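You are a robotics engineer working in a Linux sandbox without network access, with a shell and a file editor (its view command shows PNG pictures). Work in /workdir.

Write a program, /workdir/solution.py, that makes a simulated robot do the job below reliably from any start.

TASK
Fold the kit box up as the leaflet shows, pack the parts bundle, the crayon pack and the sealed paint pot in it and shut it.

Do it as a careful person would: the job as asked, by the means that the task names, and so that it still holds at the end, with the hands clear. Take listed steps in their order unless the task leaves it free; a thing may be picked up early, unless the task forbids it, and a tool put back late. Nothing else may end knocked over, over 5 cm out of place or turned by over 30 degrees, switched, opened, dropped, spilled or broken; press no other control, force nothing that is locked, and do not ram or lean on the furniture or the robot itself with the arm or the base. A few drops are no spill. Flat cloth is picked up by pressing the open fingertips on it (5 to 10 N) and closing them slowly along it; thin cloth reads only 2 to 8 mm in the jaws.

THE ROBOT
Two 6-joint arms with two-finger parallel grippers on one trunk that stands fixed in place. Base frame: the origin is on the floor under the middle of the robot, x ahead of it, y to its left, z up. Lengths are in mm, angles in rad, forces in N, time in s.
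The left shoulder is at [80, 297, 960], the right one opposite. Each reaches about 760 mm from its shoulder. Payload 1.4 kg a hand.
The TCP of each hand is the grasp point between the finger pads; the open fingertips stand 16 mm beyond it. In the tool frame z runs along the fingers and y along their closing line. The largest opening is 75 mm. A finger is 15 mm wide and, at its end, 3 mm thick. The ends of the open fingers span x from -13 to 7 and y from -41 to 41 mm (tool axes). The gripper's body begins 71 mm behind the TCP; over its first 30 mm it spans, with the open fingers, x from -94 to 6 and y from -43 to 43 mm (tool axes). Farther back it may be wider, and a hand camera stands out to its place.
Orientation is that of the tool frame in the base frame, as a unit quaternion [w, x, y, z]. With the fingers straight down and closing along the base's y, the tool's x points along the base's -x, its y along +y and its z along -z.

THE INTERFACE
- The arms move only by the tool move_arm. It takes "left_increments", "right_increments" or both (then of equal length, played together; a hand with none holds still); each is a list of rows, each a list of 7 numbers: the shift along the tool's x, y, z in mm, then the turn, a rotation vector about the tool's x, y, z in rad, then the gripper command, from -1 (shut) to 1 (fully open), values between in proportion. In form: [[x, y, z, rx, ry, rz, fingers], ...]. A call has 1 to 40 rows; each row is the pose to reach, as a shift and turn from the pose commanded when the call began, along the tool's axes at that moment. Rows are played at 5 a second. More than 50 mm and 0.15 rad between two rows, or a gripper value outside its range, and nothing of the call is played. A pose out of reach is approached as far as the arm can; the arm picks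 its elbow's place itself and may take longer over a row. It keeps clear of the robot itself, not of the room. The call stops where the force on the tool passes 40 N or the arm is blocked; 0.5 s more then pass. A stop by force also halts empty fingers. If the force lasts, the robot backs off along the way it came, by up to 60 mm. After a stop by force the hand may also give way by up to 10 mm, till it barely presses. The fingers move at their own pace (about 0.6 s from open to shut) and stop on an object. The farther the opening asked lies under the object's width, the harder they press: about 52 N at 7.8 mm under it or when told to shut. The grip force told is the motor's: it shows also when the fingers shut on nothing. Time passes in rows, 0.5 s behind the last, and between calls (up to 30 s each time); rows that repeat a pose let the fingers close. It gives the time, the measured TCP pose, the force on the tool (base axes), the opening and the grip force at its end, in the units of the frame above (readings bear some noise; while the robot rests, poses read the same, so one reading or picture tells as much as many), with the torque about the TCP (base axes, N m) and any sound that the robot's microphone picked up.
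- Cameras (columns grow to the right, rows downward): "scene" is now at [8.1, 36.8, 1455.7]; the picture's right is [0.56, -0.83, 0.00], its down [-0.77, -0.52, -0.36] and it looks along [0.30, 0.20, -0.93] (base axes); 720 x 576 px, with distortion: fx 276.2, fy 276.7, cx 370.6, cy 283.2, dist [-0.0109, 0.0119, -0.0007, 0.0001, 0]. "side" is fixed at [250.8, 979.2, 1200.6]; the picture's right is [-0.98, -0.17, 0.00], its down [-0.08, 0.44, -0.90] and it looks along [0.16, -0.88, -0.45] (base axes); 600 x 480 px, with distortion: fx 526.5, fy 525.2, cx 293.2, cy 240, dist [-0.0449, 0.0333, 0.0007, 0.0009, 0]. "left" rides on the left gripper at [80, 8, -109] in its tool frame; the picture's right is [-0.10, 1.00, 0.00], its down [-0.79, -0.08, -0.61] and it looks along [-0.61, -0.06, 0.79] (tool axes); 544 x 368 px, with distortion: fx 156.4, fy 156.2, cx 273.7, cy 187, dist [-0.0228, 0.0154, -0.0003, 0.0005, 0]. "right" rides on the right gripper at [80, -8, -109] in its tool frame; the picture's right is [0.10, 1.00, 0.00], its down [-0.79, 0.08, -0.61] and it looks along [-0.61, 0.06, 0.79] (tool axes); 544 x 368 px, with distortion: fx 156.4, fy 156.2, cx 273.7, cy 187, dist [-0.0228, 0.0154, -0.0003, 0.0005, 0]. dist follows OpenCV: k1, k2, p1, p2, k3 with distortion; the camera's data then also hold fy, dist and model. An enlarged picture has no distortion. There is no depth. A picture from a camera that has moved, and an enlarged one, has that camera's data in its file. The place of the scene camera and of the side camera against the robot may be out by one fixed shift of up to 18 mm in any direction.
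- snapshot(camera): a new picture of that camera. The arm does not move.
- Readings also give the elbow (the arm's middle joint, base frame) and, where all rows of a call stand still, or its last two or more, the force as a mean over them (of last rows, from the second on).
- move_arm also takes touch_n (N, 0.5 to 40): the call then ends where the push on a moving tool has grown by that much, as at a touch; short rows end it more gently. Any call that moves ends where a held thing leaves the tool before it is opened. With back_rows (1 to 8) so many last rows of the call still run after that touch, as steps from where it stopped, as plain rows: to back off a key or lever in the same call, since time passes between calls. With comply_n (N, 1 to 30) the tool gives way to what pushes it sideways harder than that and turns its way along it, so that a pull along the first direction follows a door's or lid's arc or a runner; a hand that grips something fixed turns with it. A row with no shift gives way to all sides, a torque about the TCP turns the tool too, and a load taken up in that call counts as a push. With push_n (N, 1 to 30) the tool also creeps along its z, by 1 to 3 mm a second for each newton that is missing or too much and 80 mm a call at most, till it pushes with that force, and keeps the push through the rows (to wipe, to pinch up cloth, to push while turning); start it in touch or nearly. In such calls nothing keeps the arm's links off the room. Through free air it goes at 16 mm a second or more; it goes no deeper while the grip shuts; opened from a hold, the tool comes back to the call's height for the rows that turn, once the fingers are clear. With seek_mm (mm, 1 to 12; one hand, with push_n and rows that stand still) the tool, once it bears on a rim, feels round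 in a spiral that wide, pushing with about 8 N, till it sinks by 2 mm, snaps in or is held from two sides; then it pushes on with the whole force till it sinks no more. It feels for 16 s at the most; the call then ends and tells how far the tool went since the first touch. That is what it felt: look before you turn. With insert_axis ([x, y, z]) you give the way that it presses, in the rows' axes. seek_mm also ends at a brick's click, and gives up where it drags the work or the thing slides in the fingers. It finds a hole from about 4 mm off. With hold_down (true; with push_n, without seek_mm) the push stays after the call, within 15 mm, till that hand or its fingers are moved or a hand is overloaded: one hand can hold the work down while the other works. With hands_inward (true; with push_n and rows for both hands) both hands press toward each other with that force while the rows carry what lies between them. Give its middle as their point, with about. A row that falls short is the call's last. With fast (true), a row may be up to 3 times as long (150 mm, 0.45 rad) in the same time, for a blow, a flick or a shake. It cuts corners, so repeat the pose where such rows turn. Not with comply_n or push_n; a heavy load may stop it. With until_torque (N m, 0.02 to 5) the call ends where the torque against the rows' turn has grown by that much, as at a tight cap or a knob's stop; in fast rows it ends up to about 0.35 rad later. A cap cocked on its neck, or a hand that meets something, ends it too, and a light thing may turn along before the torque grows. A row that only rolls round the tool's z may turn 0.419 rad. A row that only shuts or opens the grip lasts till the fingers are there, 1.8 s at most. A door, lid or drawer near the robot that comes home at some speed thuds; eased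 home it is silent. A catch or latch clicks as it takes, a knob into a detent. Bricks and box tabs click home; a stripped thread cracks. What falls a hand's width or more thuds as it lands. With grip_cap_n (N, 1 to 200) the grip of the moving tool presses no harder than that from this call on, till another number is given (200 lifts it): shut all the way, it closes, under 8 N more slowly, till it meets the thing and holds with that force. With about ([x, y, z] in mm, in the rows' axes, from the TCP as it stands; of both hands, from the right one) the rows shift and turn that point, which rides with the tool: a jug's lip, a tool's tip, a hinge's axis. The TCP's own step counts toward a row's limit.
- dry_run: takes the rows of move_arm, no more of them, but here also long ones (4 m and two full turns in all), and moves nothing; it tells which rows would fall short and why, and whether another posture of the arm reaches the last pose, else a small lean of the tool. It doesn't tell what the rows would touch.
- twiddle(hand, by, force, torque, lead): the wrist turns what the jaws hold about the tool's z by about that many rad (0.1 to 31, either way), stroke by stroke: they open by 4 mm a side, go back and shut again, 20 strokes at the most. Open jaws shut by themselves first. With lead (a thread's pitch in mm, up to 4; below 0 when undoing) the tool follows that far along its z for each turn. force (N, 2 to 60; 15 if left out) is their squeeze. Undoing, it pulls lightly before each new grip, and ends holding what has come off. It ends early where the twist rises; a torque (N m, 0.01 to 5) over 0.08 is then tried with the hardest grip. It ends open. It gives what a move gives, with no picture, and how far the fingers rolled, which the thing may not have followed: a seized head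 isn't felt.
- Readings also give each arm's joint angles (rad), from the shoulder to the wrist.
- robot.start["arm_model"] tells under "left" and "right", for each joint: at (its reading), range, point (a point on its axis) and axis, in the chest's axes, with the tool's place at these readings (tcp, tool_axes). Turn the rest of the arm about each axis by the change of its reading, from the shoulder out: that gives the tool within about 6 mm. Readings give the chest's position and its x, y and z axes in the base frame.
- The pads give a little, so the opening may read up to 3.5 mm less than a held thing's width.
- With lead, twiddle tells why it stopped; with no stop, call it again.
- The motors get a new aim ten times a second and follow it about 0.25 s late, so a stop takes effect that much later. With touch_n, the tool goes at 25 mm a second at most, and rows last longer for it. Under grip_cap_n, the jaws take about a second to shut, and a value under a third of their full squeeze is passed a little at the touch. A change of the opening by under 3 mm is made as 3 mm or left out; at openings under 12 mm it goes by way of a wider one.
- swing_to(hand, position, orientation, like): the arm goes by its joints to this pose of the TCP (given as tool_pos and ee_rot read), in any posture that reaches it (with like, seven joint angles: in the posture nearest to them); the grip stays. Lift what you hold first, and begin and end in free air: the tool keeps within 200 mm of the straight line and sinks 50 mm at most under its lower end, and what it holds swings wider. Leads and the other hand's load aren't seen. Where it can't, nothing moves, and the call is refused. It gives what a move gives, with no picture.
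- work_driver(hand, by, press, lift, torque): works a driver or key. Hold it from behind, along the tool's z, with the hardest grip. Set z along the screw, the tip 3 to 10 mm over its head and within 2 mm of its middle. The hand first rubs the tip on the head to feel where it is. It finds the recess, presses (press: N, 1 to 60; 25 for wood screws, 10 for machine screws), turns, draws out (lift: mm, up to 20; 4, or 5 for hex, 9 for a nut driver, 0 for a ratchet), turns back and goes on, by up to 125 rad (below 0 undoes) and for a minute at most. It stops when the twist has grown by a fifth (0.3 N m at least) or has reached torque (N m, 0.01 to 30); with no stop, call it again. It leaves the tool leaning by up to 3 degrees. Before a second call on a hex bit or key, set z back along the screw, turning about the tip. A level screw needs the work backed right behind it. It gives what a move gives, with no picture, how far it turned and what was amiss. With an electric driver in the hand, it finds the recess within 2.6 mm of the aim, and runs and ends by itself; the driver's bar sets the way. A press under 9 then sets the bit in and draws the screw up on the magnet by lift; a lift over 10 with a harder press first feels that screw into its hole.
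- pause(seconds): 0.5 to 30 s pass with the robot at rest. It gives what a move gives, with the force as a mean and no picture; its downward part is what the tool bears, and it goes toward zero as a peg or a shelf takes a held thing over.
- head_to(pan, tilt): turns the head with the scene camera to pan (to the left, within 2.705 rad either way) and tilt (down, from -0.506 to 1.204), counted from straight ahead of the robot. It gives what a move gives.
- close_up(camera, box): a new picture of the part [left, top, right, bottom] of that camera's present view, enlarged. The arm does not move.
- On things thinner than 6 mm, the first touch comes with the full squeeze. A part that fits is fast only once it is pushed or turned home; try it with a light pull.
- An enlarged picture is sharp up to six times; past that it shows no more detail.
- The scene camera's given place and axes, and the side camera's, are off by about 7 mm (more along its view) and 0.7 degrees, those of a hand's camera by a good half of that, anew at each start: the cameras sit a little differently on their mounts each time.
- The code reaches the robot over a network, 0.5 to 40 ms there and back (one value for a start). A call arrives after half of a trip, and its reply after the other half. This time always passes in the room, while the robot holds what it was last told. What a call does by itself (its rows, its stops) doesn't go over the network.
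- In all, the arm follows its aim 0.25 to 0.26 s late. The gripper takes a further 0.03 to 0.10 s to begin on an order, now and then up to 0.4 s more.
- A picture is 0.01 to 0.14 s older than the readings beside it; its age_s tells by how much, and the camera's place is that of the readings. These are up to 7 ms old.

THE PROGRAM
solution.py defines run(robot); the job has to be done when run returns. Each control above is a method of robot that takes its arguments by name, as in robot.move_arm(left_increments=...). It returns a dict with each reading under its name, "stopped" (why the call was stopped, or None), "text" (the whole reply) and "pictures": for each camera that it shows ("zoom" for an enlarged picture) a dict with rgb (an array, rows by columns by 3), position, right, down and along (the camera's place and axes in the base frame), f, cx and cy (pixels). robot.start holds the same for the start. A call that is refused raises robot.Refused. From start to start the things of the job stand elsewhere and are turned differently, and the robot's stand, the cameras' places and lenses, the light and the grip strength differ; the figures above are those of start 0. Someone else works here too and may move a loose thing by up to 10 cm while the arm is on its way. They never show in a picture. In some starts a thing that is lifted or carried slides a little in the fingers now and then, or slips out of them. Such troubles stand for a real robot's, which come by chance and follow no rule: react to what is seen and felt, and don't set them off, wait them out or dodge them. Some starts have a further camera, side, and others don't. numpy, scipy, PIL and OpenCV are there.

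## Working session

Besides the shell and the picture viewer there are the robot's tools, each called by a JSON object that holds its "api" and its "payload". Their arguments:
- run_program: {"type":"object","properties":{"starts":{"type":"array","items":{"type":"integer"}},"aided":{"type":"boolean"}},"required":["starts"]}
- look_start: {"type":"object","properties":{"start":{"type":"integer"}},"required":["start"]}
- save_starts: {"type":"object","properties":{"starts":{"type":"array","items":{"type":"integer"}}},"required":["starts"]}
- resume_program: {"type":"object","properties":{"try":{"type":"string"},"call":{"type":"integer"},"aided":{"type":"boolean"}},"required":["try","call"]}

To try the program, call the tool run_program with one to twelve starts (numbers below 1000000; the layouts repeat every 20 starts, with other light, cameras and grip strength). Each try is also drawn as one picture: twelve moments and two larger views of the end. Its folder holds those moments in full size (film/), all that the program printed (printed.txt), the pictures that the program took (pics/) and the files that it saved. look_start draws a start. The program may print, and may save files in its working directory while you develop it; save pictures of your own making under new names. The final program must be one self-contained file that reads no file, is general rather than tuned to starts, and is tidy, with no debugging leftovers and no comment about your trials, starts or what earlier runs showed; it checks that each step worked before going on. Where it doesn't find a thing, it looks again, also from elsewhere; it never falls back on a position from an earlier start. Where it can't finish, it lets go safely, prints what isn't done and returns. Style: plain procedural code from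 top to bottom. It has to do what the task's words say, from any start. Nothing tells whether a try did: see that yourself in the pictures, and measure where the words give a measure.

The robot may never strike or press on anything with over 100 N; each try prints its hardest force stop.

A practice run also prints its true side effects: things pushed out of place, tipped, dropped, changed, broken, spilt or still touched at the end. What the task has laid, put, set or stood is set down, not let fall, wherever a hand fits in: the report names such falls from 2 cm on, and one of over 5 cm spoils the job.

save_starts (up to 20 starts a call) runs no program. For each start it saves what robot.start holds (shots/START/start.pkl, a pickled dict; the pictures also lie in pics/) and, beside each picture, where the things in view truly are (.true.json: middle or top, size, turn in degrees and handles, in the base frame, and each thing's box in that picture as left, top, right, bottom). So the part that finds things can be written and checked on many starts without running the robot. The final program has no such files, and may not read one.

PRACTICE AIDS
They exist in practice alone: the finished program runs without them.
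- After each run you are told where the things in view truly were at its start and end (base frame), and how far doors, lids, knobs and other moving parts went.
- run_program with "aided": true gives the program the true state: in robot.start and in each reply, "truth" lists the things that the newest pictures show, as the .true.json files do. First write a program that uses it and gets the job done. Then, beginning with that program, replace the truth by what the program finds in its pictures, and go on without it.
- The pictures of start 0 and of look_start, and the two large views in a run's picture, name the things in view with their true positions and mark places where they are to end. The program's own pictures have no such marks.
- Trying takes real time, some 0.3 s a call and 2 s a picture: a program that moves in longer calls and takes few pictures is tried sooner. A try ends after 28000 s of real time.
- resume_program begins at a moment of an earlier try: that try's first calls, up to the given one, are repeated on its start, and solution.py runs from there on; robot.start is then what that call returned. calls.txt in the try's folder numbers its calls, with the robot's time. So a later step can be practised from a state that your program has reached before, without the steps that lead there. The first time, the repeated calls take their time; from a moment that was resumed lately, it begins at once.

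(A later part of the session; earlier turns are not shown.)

```bash
cd /workdir && cat job.py
```

```text
from dev import *

# Places (x, y, heading) to which the box may be carried.
PLACES = np.stack(np.meshgrid(np.arange(320, 490, 10), np.arange(0, 270, 10), np.arange(20, 56, 4)), axis=-1).reshape(-1, 3)
NOSE, CORNER = (6, 3.3, 16), (6, 0, 16)
CREASE_PUSH = (0, 0, -25)
OVERBEND = {"left": 150, "right": 153}


def best(hand, options):
    """The first of these options that leaves the arm enough room, else the one that leaves most."""
    return list(options)[np.minimum(margins(hand, options, place()[None])[:, 0], 0.15).argmax()]


def best_place(stages, grips, angles, lid=()):
    """Where the box leaves most room for these stages, keeps clear of all else with its hinges at these angles and has these
    corners of the lid before the robot's shelf, and the grip that takes it there. None where it is better left."""
    places = np.vstack([place(), PLACES])
    RB, tB = frames(places)
    spots = lambda points: tB[:, None] + np.array(points) @ RB.swapaxes(1, 2)
    room = np.min([margins(*stage, places).max(axis=0) for stage in stages], axis=0)
    for corner in lid:
        room = np.minimum(room, (spots([(*corner, 0)])[:, 0, 0] - SHELF[0]) / 100)
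    outline = np.concatenate([(points + np.roll(points, 1, axis=0) * k) / (1 + k) for points in corners(angles) for k in (0, 1)])
    clear = (lookup("clear", spots(outline)) + 0.6 * outline[:, 2]).min(axis=1) - 4
    borne = lookup("table", spots([(u, v, 0) for u in (-94, 94) for v in (-81, 118)])).min(axis=1) + 25
    held = margins(*grips, places)
    held = np.minimum(held, held[:, :1])
    score = np.min([room, held.max(axis=0) + 0.08, clear / 100, borne / 100, np.full(len(room), 0.25)], axis=0)
    k = (score - np.linalg.norm((places - places[0]) * [1, 1, 3], axis=1) / 4000).argmax()
    print("  place", places[0].round(), "%.2f ->" % room[0], places[k].round(), (100 * np.array([room[k], held.max(axis=0)[k], clear[k] / 100, borne[k] / 100])).round())  #dev
    if room[0] < 0.1 and score[k] > room[0] + 0.04:
        return places[k], grips[1][list(grips[1])[held[:, k].argmax()]][0]


def carry(hand, target):
    """Slide the box, which this hand holds, to another place."""
    leg = aimed(hand, pace=14, wait=2)
    S["box"] = tuple(part[0] for part in frames(target[None]))
    follow(hand, leg)
    settle(hand, 2); say(hand, "carried")


def pinch(hand, leg, thick=CARD):
    """From before it, take the card between the fingertips."""
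    follow(hand, backed(leg, 6, opening=44, pace=15), dict(leg, opening=26, pace=5), dict(leg, opening=0, wait=3), grip_cap_n=200); say(hand, "pinch")
    if not thick - 2 < width(hand) < thick + 3:
        raise Stuck("the fingers did not get hold of the card")


def let_go(hand, opening=34, back=45):
    leg = aimed(hand, opening=opening)
    follow(hand, dict(leg, wait=2), backed(leg, back)); say(hand, "off")


def take_wall(hand, leg, thick=CARD, back=42):
    approach(hand, backed(leg, back, opening=44), 62)
    pinch(hand, leg, thick)


def facing(lean, aside):
    """The right hand's axes at the front wall: closing across it, leaning out by `lean` and to the left by `aside`."""
    return rot(np.radians(lean) * X) @ axes(180, aside, 180)


def at_front(*poses):
    """The right hand's options for these poses (u, v, z, lean) at the front wall."""
    return "right", {aside: [step(p, facing(lean, aside), 0, (6, 0, 16)) for *p, lean in poses] for aside in range(10, 41, 6)}


def front_grips():
    return at_front((-10, -79, 22, 0), (-10, -79, 62, 0))


def hold_front(grip=None):
    """The right hand holds the box by its front wall."""
    if not S["holds"]:
        take_wall("right", grip or front_grips()[1][best(*front_grips())][0], 8.4)
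        S["holds"] = True


def free_front():
    if S["holds"]:
        let_go("right")
        S["holds"] = False


def arrange(*stages):
    """Where these stages would leave the arms too little room, carry the box by a wall to a better place."""
    lid_up = "back wall" in S["angle"]
    sides = [(u, lean) for u, which in zip((-94, 94), HANDS) for lean in (0, 15, 30) if S["angle"].get(which + " side", 0) > 60]
    grips = front_grips() if lid_up else ("left", {(u, lean): [step([u, 0, z], axes(90, lean, 90)) for z in (20, 60)] for u, lean in sides})
    found = sides and best_place(stages, grips, S["angle"], [(-119, 240)] if lid_up else [])
    if found and lid_up:
        park("left")
        free_front()
        hold_front(found[1])
        carry("right", found[0])
    elif found:
        take_wall("left", found[1])
        carry("left", found[0])
        let_go("left")


def inner_tip(side, width):
    return (0, side * (width / 2 + 1.6), 16)


def outer_pad(side, width):
    return (0, -side * width / 2, 16)


def raised(leg, by, **more):
    return dict(leg, p=leg["p"] + by * Z, push=np.zeros(3), **more)


def pin(leg):
    """Set one of the left fingertips down on the card, then press."""
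    follow("left", raised(leg, 5, pace=12))
    settle("left")
    follow("left", raised(leg, -2, pace=3), dict(leg, pace=4)); say("left", "pin", leg["point"])


def side_hinge(which):
    """The middle of a side's hinge, and the heading from there into the box."""
    return (np.array([-94, 0, CARD]), 0) if which == "left" else (np.array([94, 0, CARD]), 180)


def by_rim(hinge, inward, side, angle, radius=19, push=0, **more):
    """The left hand's leg that holds a side at this angle, with the fingertips that far from its hinge."""
    along = np.sin(np.radians(angle)) * Z - np.cos(np.radians(angle)) * heading(inward)
    return step(hinge - CARD / 2 * Z + radius * along, axes(inward + 90 * side, max(angle - 90, -4), inward), 0,
                push=(0, 0, -push), **more)


def side_stage(which):
    hinge, inward = side_hinge(which)
    return "left", {side: [step(hinge - 44 * heading(inward), axes(inward + 90 * side, -6, inward), 44, outer_pad(side, 44), CREASE_PUSH)]
                    + [by_rim(hinge, inward, side, *pose) for pose in ((76, 58), (90,), (120,), (OVERBEND[which],))] for side in (1, -1)}


def crease(hinge, inward, side, hard=False):
    """With one fingertip on the card beside a side's hinge, the other lifts the edge beyond it. Tells whether it held.
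    A hard crease is slow and short, and only leaves the edge a little off the table."""
    inside, push, firm, grip, leans = (8, 33, 1.35, 21, ((8, 12), (14, 0.6))) if hard else (5, 25, 1.13, 19, ((24, 12), (36, 12)))
    spot, span = hinge + inside * heading(inward), SIDE + inside - 3.2
    R = lambda lean: axes(inward + 90 * side, lean, inward)
    tip = lambda w=None: inner_tip(side, width("left") if w is None else w)
    press = lambda lean, opening, w=None, **more: step(spot, R(lean), opening, tip(w), -push * Z, firm=firm, **more)
    flat = -np.degrees(2.25 / span)
    pin(press(flat, span + 7, span + 7))
    follow("left", *[press(flat, span + k, span + max(k, 0)) for k in (3.7, 0.4, -3)], press(flat, 30, span, wait=2),
           grip_cap_n=grip); say("left", "squeezed", tip())
    for lean, pace in leans:
        follow("left", press(lean, 30, pace=pace)); say("left", f"crease {lean}", tip())
    held = width("left") > 31.3
    follow("left", step(spot, None, None, tip(), pace=10), step(spot + 16 * Z, None, None, tip(), pace=8)); say("left", "up", tip())
    return held


def scoop(hinge, inward, side):
    """Take a slightly raised side by its rim, and fold it up."""
    n, foot, R = heading(inward), hinge * [1, 1, 0], axes(inward + 90 * side, -6, inward)
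    under = lambda out, z, w, **more: step(foot - (SIDE + out) * n + z * Z, R, w, outer_pad(side, w), **more)
    rim = lambda angle, **more: by_rim(hinge, inward, side, angle, 25, **more)
    follow("left", under(3, 22, 44, pace=20), under(3, 6, 44, pace=10))
    settle("left")
    follow("left", under(1, 0, 44, pace=3, wait=1))
    follow("left", under(-4, 1, 26, pace=4, wait=2), under(-9, 7, 14, pace=4, wait=2), grip_cap_n=200)
    follow("left", step(foot - 10 * n + 18 * Z, R, 0, pace=7), rim(85, pace=7, wait=1)); say("left", "scooped")
    follow("left", rim(105), rim(120, wait=4)); say("left", "over")
    follow("left", rim(100), rim(76))
    let_go("left", 44, 33)


def overbend(hinge, inward, side, most):
    """Take a standing side by its face and lay it far over, so that it springs back to upright."""
    rim = lambda angle, **more: by_rim(hinge, inward, side, angle, **more)
    pinch("left", rim(70))
    follow("left", rim(100), rim(120, push=2), rim(132, push=4, pace=15), rim(most, push=6, pace=15, wait=25)); say("left", "bent")
    follow("left", rim(130), rim(110), rim(86))
    let_go("left", 40)


def fold_side(which, later):
    arrange(side_stage(which), *later)
    name, (hinge, inward), side = which + " side", side_hinge(which), best(*side_stage(which))
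    angle = approach("left", step(hinge + 55 * Z, axes(inward + 90 * side), 46, inner_tip(side, 46)), 75, name, guesses=(8, 50))
    if angle < 27:
        if S["failures"] in (2, 4, 5, 6):
            crease(hinge, inward, side, hard=True)
            move("left", hinge + 18 * Z, axes(inward + 90 * side), 50, inner_tip(side, 50), wait=2)
        if not crease(hinge, inward, side):
            raise Stuck(f"the {name} did not come off the table")
    for _ in range(3):
        if angle < 55:
            scoop(hinge, inward, side)
            S["angle"][name] = 60
            angle = look("left", name, guesses=(15, 45))
        if angle < 27:
            break
    if angle < 55:
        raise Stuck(f"the {name} did not come up")
    overbend(hinge, inward, side, OVERBEND[which])
    S["angle"][name] = 85
    if look("left", name, guesses=(20, 55)) < 76:
        raise Stuck(f"the {name} does not stay up")


EAR_PATHS = {  # From the wall's corner, inward and outward: the pinned tip, the lean, and the other tip's way and tilt.
    "front": ((55, 12), 5, ((-21, 12, 0), (-14, 20, 0), (-7, 28, 0), (1, 33, 0), (9, 35, 0), (15, 35, 0), (21, 33, 0), (26, 29, 0),
                            (28, 24, 0), (27, 15, 0), (23, 6, 0), (19.5, -3, 0), (17, -11, 0), (16.5, -17, 0))),
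    "back": ((55, -3), 7, ((-16, 22, 20), (-7, 30, 26), (2, 35, 30), (10, 36, 30), (17, 34, 30), (24, 30, 30), (29, 23, 30),
                           (31, 14, 27), (29, 4, 20), (26, -6, 10), (22, -15, 3), (18, -22, 0), (15.5, -25, 0)))}


def ear_legs(which, end):
    flip = np.array([1 if which == "left" else -1, 1 if end == "back" else -1])
    pivot, lean, path = EAR_PATHS[end]
    spot, legs = np.array([*(flip * (np.array([-94, 78.1]) + pivot)), CARD]), []
    for x, y, tilt in path:
        d = flip * np.subtract(pivot, (x, y))
        way, w = np.degrees(np.arctan2(d[1], d[0])), np.hypot(*d) / np.cos(np.radians(lean)) - 1.6
        legs.append(step(spot, axes(way + 90 * flip[0], lean, way) @ rot(-np.radians(tilt) * Y), w,
                         np.add(inner_tip(flip[0], w), [min(tilt, 6), 0, 0]), (0, 0, -16), pace=15))
    return legs


def ear_stage(which, end):
    legs = ear_legs(which, end)
    return "left", {0: legs[::3] + [raised(legs[0], 50), raised(legs[7], 50)]}


def fold_ear(which, end, later):
    """One fingertip holds the card down while the other goes round the ear's hinge."""
    arrange(ear_stage(which, end), *later)
    name, legs = f"{which} {end} ear", ear_legs(which, end)
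    approach("left", raised(legs[0], 50), 75)
    pin(legs[0])
    follow("left", *legs[1:], grip_cap_n=200); say("left", "swept", legs[-1]["point"])
    follow("left", dict(legs[-1], wait=25), *[dict(leg, pace=25) for leg in legs[11:6:-1]], raised(legs[7], 0), raised(legs[7], 50)); say("left", "off")
    S["angle"][name] = 84 if end == "front" else 92
    if look("left", name, guesses=(25,)) < (55 if end == "front" else 80):
        raise Stuck(f"the {name} does not stay in")


def tipped(tilt, push=(0, 0, 0), pace=25.0, out=18):
    """The left hand's leg that tips the box, held by its right side, about the lid's hinge."""
    R, pivot, lean = rot(-np.radians(tilt) * X), np.array([0, 121.0, 0]), rot(np.radians(out) * Y)
    return step(pivot + R @ ([94, 54, 1] + lean @ (10 * Z) - pivot), R @ lean @ axes(90, 22, 90), 0, push=push, pace=pace)


def front_stages():
    return (("left", {0: [backed(tipped(0), 58), tipped(0), tipped(32), tipped(0, out=0)]}),
            at_front((-25, -150, 190, 10), (-25, -126, 110, 10), (-25, -94, 55, 5)))


def guide(hand, legs, extra=0, within=3.5, tries=2, shift=lambda: 0, ways=(1, 2)):
    """Follow the legs against a load, pushing harder along these axes where the hand falls short. Gives that extra push."""
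    ways = np.eye(3)[list(ways)]
    for leg in legs:
        for _ in range(tries):
            follow(hand, dict(leg, p=leg["p"] + shift(), push=leg["push"] + extra))
            miss, arms = ways @ (leg["p"] + shift() - where(hand, leg["point"])), levers(hand, S["goal"][hand], leg["point"]) @ ways.T
            extra = np.clip(extra + 0.8 * np.linalg.solve(arms.T / STIFF @ arms, miss / 1000) @ ways, -9, 9); say(hand, f"guide {miss.round()} {extra.round()}", leg["point"])
            if np.linalg.norm(miss) < within:
                break
    return extra


def raise_front(aside):
    """The left hand tips the box and lowers it again past the right hand's fingers."""
    beside = lambda v, z, lean, **more: step([-25, v, z], facing(lean, aside), 0, NOSE, **more)
    follow("left", *[tipped(t) for t in (8, 16, 24, 32)]); say("left", "tipped")
    travel("right", beside(-150, 190, 10), 190)
    follow("right", beside(-140, 108, 10), beside(-126, 108, 10)); say("right", "beside", NOSE)
    pic((0, -40, 60), 150)
    path = np.array([(32, -126, 108, 10), (24, -120, 104, 10), (16, -115, 92, 10), (8, -106, 76, 8), (0, -94, 55, 5)])
    for rows in np.linspace(path[:-1], path[1:], 4, axis=1)[:, 1:]:
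        legs = {"left": [tipped(t, (0, -2, 0), pace=99) for t in rows[:, 0]],
                "right": [beside(*row, push=(0, 2, 2), pace=99) for row in rows[:, 1:]]}
        send({hand: motor_rows(hand, path_goals(hand, legs[hand])) for hand in HANDS}); say("right", "lower", NOSE)
    follow("left", tipped(0, (0, -2, -8)))
    follow("left", tipped(0, (0, -4, -12), out=-1)); say("left", "upright")
    pic((0, -40, 40), 130)


def upright(slant, lean=0, push=0):
    """The left hand's leg that holds the left side, leaning in by that much."""
    R = rot(np.radians(lean) * Y)
    return step([-94, 54, 1] + R @ (10 * Z), R @ axes(90, slant, 90), 0, push=(0, -push / 3, -push))


def roll_stages():
    return (("left", {slant: [upright(slant), backed(upright(slant), 58)] for slant in (22, 17, 12)}),
            at_front((15, -176, 30, 24), (15, -100, 62, 24), (15, -70, 18, 20)), tab_stage())


def roll_over():
    """The right hand's inner finger pushes the wall up and rolls its top over and down, the other follows outside the wall.
    The left hand holds the left side upright, for where a side leans out, its ear stands in the way."""
    slant, aside = best(*roll_stages()[0]), best(*roll_stages()[1])
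    leg = lambda v, z, inward=0, down=0, w=33, lean=24, pace=7, **more: step(
< truncated lines 304-319 >
... in range(9):
            before = rolled()
            if before < goal:
                follow("right", round_hinge(np.radians(min(before + 22, 100)), force, wait=1)); say("right", f"roll {force} {tip()} {rolled():.0f}")
                force = min(14 if goal < 90 else 9, force + 1.5 * (rolled() < before + gain))
        if rolled() < goal - 12:
            raise Stuck("the wall's top does not fold over the ears")
        if goal < 90:  # A hard push makes the ears give way: they must spring back before the top comes down on them.
            follow("right", round_hinge(np.radians(rolled()), 2.5, wait=3)); say("right", f"breather {tip()}")
    pic((0, -80, 40), 110)
    follow("right", leg(-52, 28, 2, 9, wait=12)); say("right", f"held {tip()}")
    let_go("left", 40, 58)
    park("left")


def tab_stage():
    return at_front((15, -79, 52, 0), (15, -76, 9, -6), (15, -79, 3, 0), (15, -79, 22, -22))


def astride(z, w, lean=0, force=0, v=0, **more):
    """The right hand's leg with a finger on each side of the front wall, pressing down with that force."""
    return step([15, v - 79, z], facing(lean, best(*tab_stage())), w, CORNER, (0, 0, -force), **more)


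def rock(out=None, opening=0):
    """Shut on the double wall while leaning out, the hand leans in, which shears the inner wall down."""
    try:
        if opening:
            follow("right", astride(20, 0, -18, pace=10), astride(20, opening, -12, wait=2), astride(20, opening, out, pace=10)); tell("regrip")
        if out is not None:
            follow("right", astride(20, 0, out, 0 if opening else 3, pace=10, wait=3)); tell("out")
        follow("right", astride(22, 0, -13, 11, pace=8, wait=2), astride(22, 0, -22, 11, pace=8, wait=2)); tell("in")
    except Stuck:
        S["firmness"] *= 0.9


def drive_tabs():
    """The closing jaws take the inner wall round and drive its edge across the base; rocking takes the tabs into their slots."""
    for wide, force in ((33, 7), (27, 9), (27, 12), (30, 14)):
        follow("right", *[astride(16, w, w - 27, force, w / 2 - 2, pace=6, wait=1) for w in range(wide, 18, -4)], grip_cap_n=200); tell("round")
        if where("right", CORNER)[2] < 22:
            break
    for w in (16, 12, 8, 0):
        follow("right", astride(15, w, -8, 6, w / 4, pace=6, wait=1)); tell(f"w{w}")
    for way in ((), (4,), (4, 13), (10,), (8, 13), (0, 13), (12, 13)):
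        if not S["clicks"]:
            rock(*way)
    if not S["clicks"]:
        raise Stuck("the front wall's tabs did not click")
    rock(6, 18)
    rock(6, 18)
    follow("right", astride(20, 0, -18, pace=10), astride(20, 22, -12, wait=2), astride(22, 22), astride(62, 22)); tell("off")


def fold_front():
    if not S["clicks"]:
        arrange(*front_stages(), *roll_stages())
        take_wall("left", tipped(0), back=58)
        raise_front(best(*front_stages()[1]))
        S["angle"].update({"front wall": 50, "right side": 87})
        keep("raised")
        roll_over()
        keep("rolled")
        drive_tabs()
    S["angle"].update({"front wall": 89, "wall top": 90, "inner wall": 89, "left front ear": 90, "right front ear": 90,
                       "left side": 89, "right side": 89})
    find_again()


def by_wall(grip, tilt, push=0, turn=None, **more):
    """The left hand's leg that tips the tray, held by its right side, about the back wall's hinge."""
    (v, lean), (R, t) = grip, tray_pose(tilt)
    return step(R @ [94, v, 14] + t, axes(90, lean + (tilt if turn is None else turn), 90), 0, push=(0, 0, -push), **more)


def back_stage():
    return "left", {grip: [backed(by_wall(grip, 0), 42)] + [by_wall(grip, tilt) for tilt in (0, 45, 70, 93)]
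                    for grip in ((0, -20), (-20, -10), (20, -27), (-10, -15), (-20, -20), (0, -30), (35, -33))}


def raise_back():
    """The tray is stood on its back wall, which creases that hinge, and set down where the lid has room to rise."""
    arrange(back_stage())
    grip = best(*back_stage())
    take_wall("left", by_wall(grip, 0))
    follow("left", *[by_wall(grip, tilt, push, pace=18) for tilt, push in ((15, 3), (30, 4), (45, 5), (60, 7), (78, 9), (93, 9))]); say("left", "tipped")
    follow("left", by_wall(grip, 93, 9, wait=25), by_wall(grip, 70, 3), by_wall(grip, 46)); say("left", "back")
    S["angle"].update({"back wall": 42, "lid": 8})
    down = [by_wall(grip, tilt, 2, turn=28 - grip[1], pace=12) for tilt in (34, 20, 8, 0)]
    found = best_place(push_stages(CREASING), ("left", {0: [by_wall(grip, 46), down[-1], backed(down[-1], 45)]}),
                       {**S["angle"], "back wall": 0, "lid": 0}, [(-132, 260), (-85, 308)])
    if found:
        carry("left", found[0])
    follow("left", *down, grip_cap_n=6); say("left", "down")
    let_go("left", 40)
    if survey("back wall", "lid", guesses=(5,)) < 22:
        raise Stuck("the back wall does not stay up")


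def survey(*free, guesses=()):
    """The left hand looks at the box and its raised lid."""
    travel("left", step([-30, 50, 225], axes(180, 10, 180), 50), 225)
    return look("left", *free, guesses=guesses)


def opened():
    """The angle at which back wall and lid together stand."""
    return S["angle"]["back wall"] + S["angle"]["lid"]


def on_lid(total, radius):
    """A point of the lid's outside, when back wall and lid together stand at that angle."""
    wall = min(total - 10, 90)
    R, t = panel_pose("lid", {"back wall": wall, "lid": total - wall})
    return R @ [0, 118.5 + radius, 0] + t


# How far out the lid's top edge is, and the fingertip's way from upright on: the angle, its distance from the hinge, the lean.
CREASING = (183, ((112, 140, 0), (124, 105, 8), (136, 90, 16), (147, 90, 22)))
SHUTTING = (154.6, ((112, 110, 0), (120, 80, 8), (128, 60, 15), (140, 58, 20), (150, 58, 24), (158, 58, 26)))
LID_CREASED = {"back wall": 47, "lid": 26}
AJAR = ((48, 52), (30, 30), (58, 70), (65, 88))


def push_legs(way):
    """The left hand pushes the lid over: by its top edge till it is past upright, then by a fingertip on its face."""
    (top, path), R = way, lambda lean: axes(180, lean, 90)
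    legs = [step(on_lid(total, top), R(-8), 75, (0, -43.4, -4), pace=14) for total in np.linspace(opened(), 102, 5)]
    return ([dict(legs[0], p=legs[0]["p"] + 28 * Y)] + legs
            + [step(on_lid(total, radius), R(lean), 75, (0, -40.8, 16), (0, -1, -1), pace=10) for total, radius, lean in path])


def push_stages(way):
    return ("left", {0: push_legs(way)[::2]}), at_front((0, -100, 45, 25), (0, -87, 22, 25), (0, -62, 46, 9))


def push_lid(way):
    """With the right hand's shut fingers before the front wall, so that the box can't slide, push the lid over."""
    arrange(*push_stages(way))
    free_front()
    R = facing(25, best(*push_stages(way)[1]))
    travel("right", step([0, -100, 45], R, 0, NOSE), 62)
    follow("right", step([0, -92, 22], R, 0, NOSE, pace=10), step([0, -84, 22], R, 0, NOSE, pace=5)); say("right", "stop", NOSE)
    legs = push_legs(way)
    travel("left", legs[0], way[0] + 50); say("left", "behind", legs[0]["point"])
    follow("left", *legs[1:]); say("left", f"pushed {legs[-1]['p']}", legs[-1]["point"])
    pic((0, 0, 70), 130)
    return legs


def crease_lid():
    legs = push_lid(CREASING)
    follow("left", dict(legs[-1], wait=20), *[dict(leg, pace=22) for leg in legs[-2:1:-1]]); say("left", "back")
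    S["angle"].update(LID_CREASED)
    survey("lid", "back wall", guesses=(8, 45))
    if opened() < 55:
        raise Stuck("the lid does not stay up")


def on_panel(name, grip, angles, **more):
    """The leg that brings the fingertips to a grip (place and axes on the flat blank), with the hinges at these angles."""
    R, t = panel_pose(name, {**S["angle"], **angles})
    return step(R @ grip[0] + t, R @ grip[1], 0, **more)


def wing_leg(which, slant, angle, radius=24.6, **more):
    out = 1 if which == "right" else -1
    grip = [out * (89.4 + radius), 246, CARD / 2], rot(-out * np.radians(slant) * Z) @ np.column_stack([-out * X, -out * Z, -Y])
    return dict(on_panel(which + " wing", grip, {which + " wing": angle}), **more)


def wing_stage(which):
    return "left", {slant: [wing_leg(which, slant, angle) for angle in (0, 55, 110, 172)]
                    + [backed(wing_leg(which, slant, angle), 45) for angle in (0, 94)] for slant in (12, 6, 18, 0)}


def fold_wing(which, radius=24.6):
    """The wing is pinched from the lid's top and rolled far over, so that it springs back to square."""
    name = which + " wing"
    arrange(wing_stage(which))
    hold_front()
    angle = survey(name, "lid", "back wall", guesses=(5, 50, 85) if S["failures"] else ())
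    start, slant = angle if angle > 25 else 0, best(*wing_stage(which))
    leg = lambda angle, **more: wing_leg(which, slant, angle, radius, **more)
    travel("left", backed(leg(S.get("peek", 80)), 45, opening=50), 225)
    before = to_base(leg(start)["p"], np.eye(3))[0]
    look("left", "lid", "back wall"); print("  near", panel_pose("lid", S["angle"])[0].T @ S["box"][0].T @ (to_base(leg(start)["p"], np.eye(3))[0] - before))  #dev
    follow("left", backed(leg((start + 80) / 2), 45), backed(leg(start), 45, wait=1))
    pinch("left", leg(start))
    pic((0, 100, 110), 130)
    follow("left", *map(leg, np.linspace(start, 171, 9))); say("left", "rolled")
    follow("left", leg(171, wait=25))
    held = width("left") > 0.8
    follow("left", *map(leg, (145, 128, 110, 94)))
    let_go("left", 22, 50)
    S["angle"][name] = 90
    if not held:
        raise Stuck(f"the {name} slipped out of the fingers")


def flap_legs(slant, u):
    """The flap is folded while the lid is laid back, for the hand can't lean far enough forward."""
    grip = [u, 286, CARD / 2], rot(np.radians(slant) * Z) @ np.column_stack([-X, -Z, -Y])
    return [on_panel("flap", grip, {"flap": angle, "back wall": S["angle"]["back wall"] - part * (opened() - 30)})
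            for angle, part in ((0, 0), (30, 0.3), (60, 0.6), (90, 0.9), (115, 1), (90, 0.9), (66, 0.6), (62, 0.35))]


def flap_stage():
    return "left", {way: legs[:5] + [backed(legs[0], 42), backed(legs[-1], 42)]
                    for way in ((0, 0), (15, 20), (30, 40), (45, 45)) for legs in [flap_legs(*way)]}


def fold_flap():
    arrange(flap_stage())
    hold_front()
    survey("lid", "back wall", "left wing", "right wing")
    way = best(*flap_stage())
    legs = flap_legs(*way)
    travel("left", backed(legs[0], 42, opening=50), 225)
    pinch("left", legs[0])
    follow("left", *legs[1:4], dict(legs[4], wait=10)); say("left", f"most {way}")
    pic((0, 100, 110), 130)
    follow("left", *legs[5:])
    let_go("left", 30, 42)
    S["angle"].update({"flap": 60, "back wall": S["angle"]["back wall"] - 0.35 * (opened() - 30)})
    if survey("flap", "lid", "back wall", "left wing", "right wing", guesses=(10,)) < 35:
        raise Stuck("the flap does not stay folded")


def over_hinge(total, push, **more):
    """The left hand's leg that has one fingertip on the lid and the other behind the back wall."""
    spot, lean = on_lid(total, 58), np.interp(total, [158, 180], [28, 24])
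    w = (84 - spot[1]) / np.cos(np.radians(lean)) - 3.3
    return step(spot, axes(180, lean, 90), w, (0, -w / 2 - 3.3, 16), push, **more)


def shut():
    """The left hand brings the lid down, and a finger of the right hand tucks the flap in behind the front wall."""
    survey("lid", "back wall", guesses=AJAR if S["failures"] else ())
    if opened() > 172:
        return
    if S["failures"] and opened() < 120:
        fold_wing("right", 23)
        fold_wing("left", 23)
    push_lid(SHUTTING)
    keep("ajar")
    aside = best(*push_stages(SHUTTING)[1])
    front, rear = lambda: where("left", (0, -width("left") / 2 - 3.3, 16)), lambda: where("left", (0, width("left") / 2, 16))
    shift = lambda: (rear() - [0, 82.85, 0]) * Y
    leg = lambda v, z, push=0, lean=9: step([0, v, z], facing(lean, aside), 0, NOSE, (0, push, 0), pace=6)
    lower = guide("left", [over_hinge(158, (0, -1, -2), pace=5)], 0, 4, 3)
    follow("right", dict(leg(-104, 30, 0, 20), pace=25), leg(-104, 60))
    extra = guide("right", [leg(-86, 58, 1), leg(-74, 50, 3)], 0, 3, 1, shift)
    for v in (-64, -60, -56):
        extra = guide("right", [leg(v, 47, 6)], extra, 3.5, 2, shift)
        pic((0, -30, 50), 110)
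        guide("left", [over_hinge(176, (0, -4, -11), pace=3, wait=3)], lower, 3, 2)
        pic((0, -30, 50), 110)
        if front()[2] < 46:
            break
        guide("left", [over_hinge(160, (0, -1, -2), pace=3)], lower, 4, 2)
    follow("right", dict(leg(-100, 50), pace=25))
    guide("left", [over_hinge(182, (0, -2, -14), pace=3, wait=10)], lower, 3, 2)
    down = front()[2] < 46
    follow("left", dict(over_hinge(181, (0, 0, -4)), opening=75, point=np.array([0, -40.8, 16]), wait=2))
    move("left", where("left") + [0, 60, 90], pace=15); say("left", "off")
    park("right")
    S["angle"].update({"back wall": 88, "lid": 93, "flap": 85})
    survey("lid", "back wall", guesses=AJAR)
    if opened() < 168 or not down:
        raise Stuck("the lid does not stay shut")


def back_off():
    """Both hands let go of what they touch and draw back."""
    S["holds"] = False
    for hand in HANDS:
        anchor(hand)
        leg = aimed(hand)
        if leg["p"][2] < 230 and np.abs(S["goal"][hand][1:] - DRAWN_IN).max() > 0.15:
            swing(hand, S["goal"][hand], S["goal"][hand], opening=max(width(hand), 30))
            swing(hand, eased(hand, backed(leg, 45), backed(leg, 45)["p"][2]))


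def attempt(job, *details, tries=4):
    """Do one step. Where its check fails, find the box anew and try again."""
    S["firmness"] = 1.0
    for S["failures"] in range(tries):
        try:
            if S["failures"]:
                back_off()
                find_again()
            return job(*details)
        except (Stuck, S["robot"].Refused) as trouble:
            print("FAIL", job.__name__, details[:2] if job != fold_side else details[0], str(trouble)[:90]); keep("fail")  #dev
            if S["failures"] == tries - 1 or S.get("once"):
                raise
            S["firmness"] *= 0.9 if re.search("force|blocked", str(trouble)) else 1


def fold_tray():
    later = [ear_stage("left", "front"), ear_stage("right", "front"), *front_stages(), *roll_stages()]
    attempt(fold_side, "right", [], tries=8)
    attempt(fold_side, "left", later, tries=8)
    keep("sides")
    attempt(fold_ear, "left", "front", later[1:])
    attempt(fold_ear, "right", "front", later[2:])
    keep("ears")
    attempt(fold_front)
    keep("front")


def fold_back():
    attempt(fold_ear, "left", "back", [ear_stage("right", "back"), back_stage()])
    attempt(fold_ear, "right", "back", [back_stage()])
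    keep("backears")
    attempt(raise_back)
    keep("up")


def fold_lid():
    attempt(crease_lid)
    keep("creased")
    attempt(fold_wing, "right")
    attempt(fold_wing, "left")
    keep("wings")
    attempt(fold_flap)
    keep("flap")
```

```bash
cd /workdir && sed -n 296,326p job.py && cat pack.py && cat dev.py && cat build.py go.py sum.sh
```

```text
            at_front((15, -176, 30, 24), (15, -100, 62, 24), (15, -70, 18, 20)), tab_stage())


def roll_over():
    """The right hand's inner finger pushes the wall up and rolls its top over and down, the other follows outside the wall.
    The left hand holds the left side upright, for where a side leans out, its ear stands in the way."""
    slant, aside = best(*roll_stages()[0]), best(*roll_stages()[1])
    leg = lambda v, z, inward=0, down=0, w=33, lean=24, pace=7, **more: step(
        [15, v, z], facing(lean, aside), w, (6, w / 2 + 3.3, 16), (0, inward, -down), pace=pace, **more)
    tip = lambda: where("right", (6, width("right") / 2 + 3.3, 16))
    rolled = lambda: np.degrees(np.arctan2(tip()[1] + 82.5, tip()[2] - 39))
    follow("right", leg(-88, 62, 3, w=0, wait=10, pace=12), leg(-125, 50, w=0, pace=15), leg(-158, 36, pace=15))
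    let_go("left", 40, 58)
    take_wall("left", upright(slant, -8), back=58)
    follow("left", upright(slant, 0, 6), upright(slant, 1, 12)); say("left", "upright")
    follow("right", leg(-135, 38, pace=12), leg(-120, 48, 1), leg(-103, 58, 2), leg(-84, 62, 3.5, wait=4)); say("right", f"wall up {tip()}")
    pic((0, -80, 40), 110)
    if abs(tip()[1] + 82) < 12:
        shift_box(np.eye(3), (tip() + 82 * Y) * Y)
    round_hinge = lambda a, force, **more: leg(29 * np.sin(a) - 82.5, 29 * np.cos(a) + 39, force * np.cos(a - 0.2),
                                               force * np.sin(a - 0.2), **more)
    for goal, gain in ((58, 12), (94, 4)):
        force = 7
        for _ in range(9):
            before = rolled()
            if before < goal:
                follow("right", round_hinge(np.radians(min(before + 22, 100)), force, wait=1)); say("right", f"roll {force} {tip()} {rolled():.0f}")
                force = min(14 if goal < 90 else 9, force + 1.5 * (rolled() < before + gain))
        if rolled() < goal - 12:
            raise Stuck("the wall's top does not fold over the ears")
        if goal < 90:  # A hard push makes the ears give way: they must spring back before the top comes down on them.
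from job import *

# The goods: length, width and height, and the place in the box.
GOODS = {"parts bundle": ((84, 50, 16), (30, 32)), "crayon pack": ((74, 40, 17), (32, -33)), "paint pot": ((38, 38, 24), (-42, 0))}
CORNER = (6, 0, 16)


def marks(name, yaw, flank):
    """Seen from above: where one of the goods is light, and where it is coloured. Its side shows as far as `flank`."""
    at = np.stack(np.meshgrid(*[np.arange(-64, 65)] * 2, indexing="ij"), axis=-1)
    block = lambda l, w, side=0: np.any([(np.abs((at - side * k * flank) @ rot(np.radians(yaw) * Z)[:2, :2]) < [l / 2, w / 2]).all(axis=-1)
                                         for k in (0, 0.5, 1)], axis=0)
    disc = lambda radius, side=0: np.linalg.norm(at - side * flank, axis=-1) < radius
    if name == "paint pot":
        return (disc(19.5) | disc(19.5, 0.25)) & ~disc(14.5), disc(13)
    if name == "parts bundle":
        return block(38, 51, 0.3), block(76, 42) & ~block(44, 50)
    return block(75, 41, 1), block(70, 36)


def locate(cam, name, near, within):
    """The place (u, v) and heading of one of the goods in a picture, and how well it matches (up to 1)."""
    high, eye, floor = GOODS[name][0][2], cam["position"], 5
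    seen = colours(cam, near, within + 64, floor + high, dimmest=-0.5)
    light = seen["white"] | seen["yellow"] & (name == "crayon pack")
    light = cv2.morphologyEx(np.float32(light), cv2.MORPH_CLOSE, np.ones((3, 3)))
    coloured = {"paint pot": seen["orange"] | seen["yellow"] | seen["card"], "parts bundle": seen["card"], "crayon pack": seen["yellow"]}
    share = lambda image, mask: cv2.matchTemplate(np.float32(image), np.float32(mask / mask.sum()), cv2.TM_CCORR)
    found = []
    for yaw in (0,) if name == "paint pot" else range(0, 180, 3):
        mark, rest = marks(name, yaw, (eye[:2] - near[:2]) * high / (eye[2] - floor))
        around = (cv2.dilate(np.uint8(mark), np.ones((11, 11))) > 0) & ~mark
        match = share(light, mark) - share(light, around) - 0.5 * share(~coloured[name], rest)
        found.append((match.max(), *(near[:2] - within + np.unravel_index(match.argmax(), match.shape)), yaw))
    return np.array(max(found)[1:]), max(found)[0]


def find_goods():
    """With both arms parked, the head's camera finds the three goods, and the box if that has been moved."""
    for hand in HANDS:
        park(hand)
    found = {}
    for pan, spot in ((0.15, (540, 10)), (-0.3, (500, -200)), (0.5, (500, 200)), (0, (330, 0))):
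        S["reply"] = S["robot"].head_to(pan=pan, tilt=1.05)
        near, cam = to_box(np.array([*spot, TABLE]), np.eye(3))[0], scene_picture()
        R, t, _, count = find_box(cam, S["angle"], doubt=(4, 0.008)); print("  scene box", t, count, np.degrees(rotvec(R)[2]))  #dev
        if count >= 40 and np.linalg.norm(t) + 100 * np.linalg.norm(rotvec(R)) > 20:
            shift_box(R, t)
            found = {}
            continue
        middle, size = project(cam, near), np.array(cam["rgb"].shape[1::-1])
        cam = scene_picture([int(k) for k in (*np.maximum(middle - size / 5.5, 0), *np.minimum(middle + size / 5.5, size))])
        for name in GOODS:
            x, match = locate(cam, name, near, 310); told_good(name, x, match, cam)  #dev
            if match > 0.5 and name not in found:
                found[name] = x
        if len(found) == len(GOODS):
            return found
    raise Stuck("not all the goods are to be seen")


def extent(name, yaw):
    """Half of what one of the goods takes up along u and v."""
    half = np.array(GOODS[name][0][:2]) / 2
    return half if name == "paint pot" else np.abs(rot(np.radians(yaw) * Z)[:2, :2]) @ half


def spare(spots, half, others):
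    """The least gap that a thing at each of these spots leaves to the box's walls and to the other goods."""
    gaps = [(np.abs(spots - x[:2]) - half - extent(name, x[2])).max(axis=-1) for name, x in others.items()]
    return np.min([([87, 74] - np.abs(spots - [0, 3]) - half).min(axis=-1), *gaps], axis=0)


def beside(name, p, camera, tilt, z, **more):
    """The leg that has the fingers on both sides of one of the goods at p, with their lowest corners at height z, or
    as much higher as keeps the camera off the table."""
    ahead = np.interp(tilt, (0, 40, 55), (14, -2, -5)) + (0 if name == "paint pot" else 10)
    return step([*p[:2], max(z, tilt - 39)] + ahead * heading(camera), axes(camera, tilt, camera), point=CORNER, **more)


def room_for(hand, *legs):
    return min(pose_joints(hand, leg["p"], leg["R"], leg["point"])[1] for leg in legs)


def plan_grasp(name, x, slot, hands, room=0.06):
    """The hand, the camera's heading and the least tilt with which one of the goods can be taken and put in its slot."""
    for hand in hands:
        cameras = [toward_shoulder(hand, np.array([*x[:2], 0]))[0]] if name == "paint pot" else [x[2], x[2] + 180]
        for tilt in range(16, 58 if name == "paint pot" else 38, 3):
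            for camera in cameras:
                legs = [beside(name, *way, tilt, z) for way in ((x, camera), (slot, 180)) for z in (0, 54)]
                u, v, z = legs[0]["p"] + legs[0]["R"] @ (HAND_BALLS[2, :3] - CORNER)
                if room_for(hand, *legs) > room and (z > 58 or abs(u) > 122 or v < -110):
                    return hand, camera, tilt


def aim_at(hand, name, x):
    """From above it, the hand's camera tells where one of the goods is."""
    cam = in_box_frame(hand, hand_picture(hand))
    x, match = locate(cam, name, x, 125); told_good(name, x, match, cam)  #dev
    if match < 0.42:
        raise Stuck(f"the {name} is not to be seen")
    return x


def on_top(name, x, z=0, **more):
    """The right hand's leg that has its shut fingertips on the near end of a flat thing, leaning as little as will reach."""
    (length, _, high), middle = GOODS[name][0], np.array([*x[:2], 0])
    back = toward_shoulder("right", middle)[0]
    along = heading(x[2]) * np.sign(heading(x[2]) @ heading(back))
    legs = [step(middle + (length / 2 - 17) * along + (high + 5 + z) * Z, axes(back + 90, lean, back), 0, **more) for lean in range(10, 66, 4)]
    return next((leg for leg in legs if room_for("right", leg, raised(leg, 35 - z)) > 0.04), legs[-1])


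def draw_near(name, x, slot):
    """What lies too far off to be gripped is drawn nearer with the fingertips on its top."""
    travel("right", on_top(name, x, 35))
    x = aim_at("right", name, x)
    leg = on_top(name, x, pace=8)
    back = heading(toward_shoulder("right", leg["p"])[0])
    far = next((far for far in range(20, 150, 10) if plan_grasp(name, x + far * back, slot, ["right"])), 150) + 15
    end = dict(leg, p=leg["p"] + far * back - 5 * Z, push=-4 * Z, wait=2)
    follow("right", raised(leg, 35, pace=20), raised(leg, 10, pace=12))
    settle("right", 2)
    follow("right", raised(leg, -5, pace=4), dict(leg, p=leg["p"] - 3 * Z, push=-5 * Z, wait=1)); say("right", "on top")
    follow("right", end); say("right", "drawn")
    follow("right", raised(end, 0), raised(end, 40))


def put_in(name, x, packed):
    """Take one of the goods and set it down in the box, clear of those that are packed."""
    (_, wide, _), usual = GOODS[name]
    spots = np.stack(np.meshgrid(np.arange(-70, 71, 2), np.arange(-55, 56, 2)), axis=-1).reshape(-1, 2)
    slot = spots[(np.minimum(spare(spots, extent(name, 0) + [0, 6], packed), 4) - np.linalg.norm(spots - usual, axis=1) / 40).argmax()]
    plan = plan_grasp(name, x, slot, HANDS[::-1]); print("  plan", name, x, slot, plan)  #dev
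    if not plan:
        return draw_near(name, x, slot)
    hand, camera, tilt = plan
    travel(hand, beside(name, x, camera, tilt, 60, opening=wide + 24))
    x = aim_at(hand, name, x)
    plan = plan_grasp(name, x, slot, [hand], 0.01)
    if not plan:
        raise Stuck(f"the {name} is out of reach")
    at = lambda z, **more: beside(name, x, *plan[1:], z, **more)
    over = lambda z, **more: beside(name, slot, 180, plan[2], z, **more)
    follow(hand, at(54), at(32, pace=12))
    settle(hand, 1.5)
    follow(hand, at(1, pace=6, wait=1)); say(hand, "down", CORNER)
    if where(hand, CORNER)[2] > at(7)["p"][2] + 8:
        raise Stuck(f"the fingers did not get round the {name}")
    follow(hand, at(2, opening=0, wait=6), grip_cap_n=28); say(hand, "grip", CORNER)
    if abs(width(hand) - wide + 2) > 6:
        raise Stuck(f"the fingers did not get hold of the {name}")
    way_back = [pose_joints(hand, leg["p"], leg["R"], CORNER)[0] for leg in (at(54), at(20), at(2))]
    try:
        follow(hand, at(54, pace=12), over(54, pace=18)); say(hand, "over", CORNER)
        look(hand)
        follow(hand, over(54))
    except Stuck:
        swing(hand, *way_back)
        raise
    if width(hand) < wide - 10:
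        raise Stuck(f"the {name} slipped out of the fingers")
    follow(hand, over(30, pace=10))
    settle(hand, 1.5)
    follow(hand, over(3, pace=6), over(3, push=-2 * Z, wait=2)); say(hand, "set", CORNER)
    follow(hand, over(3, opening=wide + 9, wait=3), over(54, pace=12)); say(hand, "off", CORNER)


def pack():
    """Till all the goods lie in the box, the nearest one that does not is put in."""
    slots = "right", {0: [beside(name, slot, 180, 34, z) for name, (_, slot) in GOODS.items() for z in (0, 54)]}
    for _ in range(12):
        arrange(slots, *push_stages(SHUTTING))
        free_front()
        goods = find_goods()
        packed = {name: x for name, x in goods.items()
                  if spare(x[:2], extent(name, x[2]), {other: y for other, y in goods.items() if other != name}) > -4}
        if len(packed) == len(goods):
            return
        name = min(goods.keys() - packed.keys(), key=lambda name: toward_shoulder("right", goods[name] * [1, 1, 0])[1])
        keep(f"good{S['robot'].n}")
        try:
            put_in(name, goods[name], packed)
        except Stuck as trouble:
            print("FAIL", trouble)  #dev
            back_off()
    raise Stuck("not all the goods are in the box")


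def run(robot):
    steps = [("folding the box", (fold_tray, fold_back, fold_lid)), ("packing the goods", (lambda: attempt(pack, tries=2),)),
             ("shutting the box", (lambda: attempt(shut),))]
    begin(robot)
    try:
        attempt(calibrate)
        keep("cal")
        while steps:
            for part in steps[0][1]:
                part()
            keep(steps[0][0].split()[0])
            steps.pop(0)
    except (Stuck, robot.Refused) as trouble:
        print(f"Not done: {', '.join(name for name, _ in steps)} ({trouble}).")
    for leave in [back_off] * bool(steps) + [lambda: park("left"), lambda: park("right")]:
        try:
            leave()
        except (Stuck, robot.Refused) as trouble:
            print(f"A hand could not be drawn back all the way ({trouble}).")
import pickle,sys,glob,time
from see import *
np.set_printoptions(precision=1,suppress=True,linewidth=170)
def truth(r=None): return {t['name'].replace('kit box ',''):t for t in (r or S['reply']).get('truth',[])}
SH={'left side':'LS','right side':'RS','left front ear':'LFE','right front ear':'RFE','front wall':'FW','wall top':'WT','inner wall':'IW','left back ear':'LBE','right back ear':'RBE','back wall':'BW','lid':'LID','left lid wing':'LW','right lid wing':'RW','lid flap':'FL','flap':'FL','left wing':'LW','right wing':'RW'}
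def angles():
    t=truth(); b=t.get('kit box')
    la=S.setdefault('la',{}); ch=[k for k in SH if k in t and abs(t[k]['now']-la.get(k,0))>1.5]
    la.update({k:t[k]['now'] for k in ch})
    s=' '.join(f"{SH[k]}={t[k]['now']:.0f}" for k in ch)
    if b:
        k=(b['centre'],b['yaw'],b['tilt'])
        if k!=S.get('lastb'): s+=" box %d,%d,%d %d t%s"%(*k[0],k[1],k[2])
        S['lastb']=k
    return s
class Count:
    def __init__(s,robot,n=0): s.robot=robot; s.n=n; s.start=robot.start; s.Refused=robot.Refused
    def __getattr__(s,k):
        f=getattr(s.robot,k)
        def g(**kw):
            s.n+=1; r=f(**kw)
            if 'truth' in r: S.setdefault('tr',{}).update(truth(r))
            return r
        return g
def keep(name='state'):
    S['n']=S['robot'].n; print('KEEP',name,'call',S['n'],'t',S['reply']['clock'],summary())
    pickle.dump({k:v for k,v in S.items() if k not in('robot','told')},open(f"k{S['n']}.pkl",'wb'))
def summary():
    t=S.get('tr',{}); b=t.get('kit box')
    return ' '.join(f"{SH[k]}={t[k]['now']:.0f}" for k in SH if k in t and abs(t[k]['now'])>3)+(' box %d,%d %d'%(*b['centre'][:2],b['yaw']) if b else '')
def restore(robot,f):
    a,b=f.split('/'); b='k'+b if b.isdigit() else b; S.update(pickle.load(open(glob.glob(f'/workdir/runs/{a}*/{b}.pkl')[0],'rb'))); S['robot']=Count(robot,S['n']); S['told']=told_
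def say(h,tag='',point=TIP):
    r=S['reply']; R=to_box(*chain(h,true_joints(h))[:2])[1]
    print(tag,h[0],where(h,point),'lean',np.degrees(np.arcsin(-R[:2,2])).round(0),'F',(S['box'][0].T@r[h+'_wrist_force']).round(0),'w%.1f'%r[h+'_width'],angles())
def pic(p=(0,0,20),half=110,cam='side'):
    if not S.get('pics') or cam not in S['cams']: return
    c=S['cams'][cam]; u,v=project(c,to_base(np.array(p,float),np.eye(3))[0]); H,W=c['rgb'].shape[:2]
    hv=half*H/W; u=np.clip(u,half,W-half); v=np.clip(v,hv,H-hv)
    return S['robot'].close_up(camera=cam,box=[int(u-half),int(v-hv),int(u+half),int(v+hv)])['pictures']['zoom']
def begin(robot):
    wake(Count(robot)); S['cams']=robot.start['pictures']; S['told']=told_
def overlay(cam,fit,k=2):
    R,t,ang,_=fit; view=carried(cam,R.T,-R.T@t)
    im=cv2.resize(cam['rgb'][...,::-1].copy(),None,fx=k,fy=k)
    n,p,w=silhouette(view,ang)
    for q in project(view,folded(n,p,ang)): cv2.circle(im,tuple(((q+.5)*k*16-8).astype(int).tolist()),16,(0,255,0),-1,cv2.LINE_AA,4)
    return im
def told_(hand,picture,free,guesses,fits):
    true={k.replace('lid wing','wing').replace('lid flap','flap'):v['now'] for k,v in S.get('tr',{}).items() if 'now' in v}
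    R,t,ang,n=max(fits,key=lambda f:f[3]); b=S.get('tr',{}).get('kit box'); RB,tB=S['box']
    pickle.dump(dict(cam=in_box_frame(hand,picture),prior=dict(S['angle']),free=free,guesses=guesses,true=true,fits=fits,box=S['box'],hand=hand,tb=b),open(f"look{S['robot'].n:03d}.pkl",'wb'))
    err=(RB.T@(tB+RB@t-[*b['centre'][:2],740]))[:2].round(0) if b else ''
    print(f"  look{S['robot'].n}",hand[0],[f[3] for f in fits],t[:2].round(0),'%.1f'%np.degrees(rotvec(R)[2]),'err',err,' '.join(f'{SH[k]}={ang[k]:.0f}/{true.get(k,np.nan):.0f}' for k in free))
def told_good(name,x,match,cam):
    tr=S.get('tr',{}); t=tr.get(name.replace('paint','sealed paint')); b=tr.get('kit box'); s=''
    if t and b:
        p=rot(-np.radians(b['yaw'])*Z)@(np.array(t['centre'])-[*b['centre'][:2],740]); s='true %s %d'%(p.round(),(t['yaw']-b['yaw'])%180)
    pickle.dump(dict(cam=cam,name=name,x=x,s=s),open(f"good{S['robot'].n:03d}{name[:2]+name[3]}.pkl",'wb'))
    print(f"  good{S['robot'].n}",name,x.round(),'%.2f'%match,s)
def tell(t):
    T=truth(); a=[T[k]['now'] for k in ('front wall','wall top','inner wall') if k in T]; r=S['reply']; s=''
    if len(a)==3:
        c=np.radians(np.cumsum(a)); L=np.array([37.2,6.7,37.4]); s='v%.1f drop%.2f'%(-81.5-L@np.cos(c),2.23-(L@np.sin(c)-1.35*abs(np.cos(c[2]))))
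    print('tab',t,'g%.0f w%.1f'%(r['right_grip_force'],r['right_width']),where('right',(6,0,16)),'Fz%.0f'%r['right_wrist_force'][2],a,s)
"build the self-contained solution.py (or another file name) from core/see/job/pack"
import re,sys,ast,builtins
head=open('head.txt').read()
out=[]
for f in ('core','see','job','pack'):
    L=[]
    for l in open(f+'.py').read().split('\n'):
        if re.match(r'from (core|see|dev|job) import',l): continue
        if l.endswith('#dev'):
            m=re.match(r'(\s*\S.*?); (print|told_good)\(',l)
            if m and not l.strip().startswith(('print','told','if')): L.append(m.group(1))
            continue
        l=re.sub(r'; (say|tell)\(.*$','',l)
        if re.match(r'\s*(pic|keep)\(',l): continue
        l=l.replace(' or S.get("once")','').replace('begin(robot)','wake(robot)')
        L.append(l)
    out.append('\n'.join(L).strip('\n'))
src=head+'\n\n\n'.join(out)+'\n'
src=re.sub(r'except ([^\n]*) as trouble:\n((?:(?!trouble)[^\n]*\n){1,2}?)(?=\s{0,4}\S)',lambda m:m.group(0),src)
tree=ast.parse(src)
names={n.id for n in ast.walk(tree) if isinstance(n,ast.Name) and isinstance(n.ctx,ast.Load)}
bound={n.id for n in ast.walk(tree) if isinstance(n,ast.Name) and not isinstance(n.ctx,ast.Load)}|{n.name for n in ast.walk(tree) if isinstance(n,(ast.FunctionDef,ast.ClassDef,ast.ExceptHandler))}|{n.arg for n in ast.walk(tree) if isinstance(n,ast.arg)}|{(a.asname or a.name) for n in ast.walk(tree) if isinstance(n,(ast.Import,ast.ImportFrom)) for a in n.names}
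print('undefined',names-bound-set(dir(builtins)),'unused',bound-names-{None,'_','run'},'lines',src.count('\n'),'longest',max(map(len,src.split('\n'))))
open(sys.argv[1] if len(sys.argv)>1 else 'solution.py','w').write(src)
"go.py 'python statements' : write solution.py for an experiment"
import sys
body='\n        '.join(sys.argv[1:])
open('/workdir/solution.py','w').write(f'''import sys,traceback; sys.path.insert(0,'/workdir')
from pack import *
def run(robot):
    try:
        {body}
    except Stuck as e: print('END',e)
    except Exception: traceback.print_exc(file=sys.stdout)
    print('\\n'*1200+' '*1200)
''')
#!/bin/bash
# sum.sh [run] : short digest
r=${1:-$(ls runs | tail -1 | cut -c1-3)}
for d in runs/${r}*; do echo "== $d"; grep -E 'FAIL|Not done|Error|END|KEEP (fail|front|up|wings|flap|packing|shutting)|SOUND|  ! [^s]|force on the tool|blocked|could not' $d/printed.txt | grep -v '^ *$' | awk '/^KEEP fail/{print "   ",$0; next} /^KEEP (front|up|wings|flap|packing)/{sub(/LS=.*RFE=[-0-9]+ /,""); } {print}' | sed 's/\. / /g; s/\.\]/]/g; s/\[ */[/g; s/  */ /g; s/^KEEP //' | cut -c1-${W:-135}; done
```

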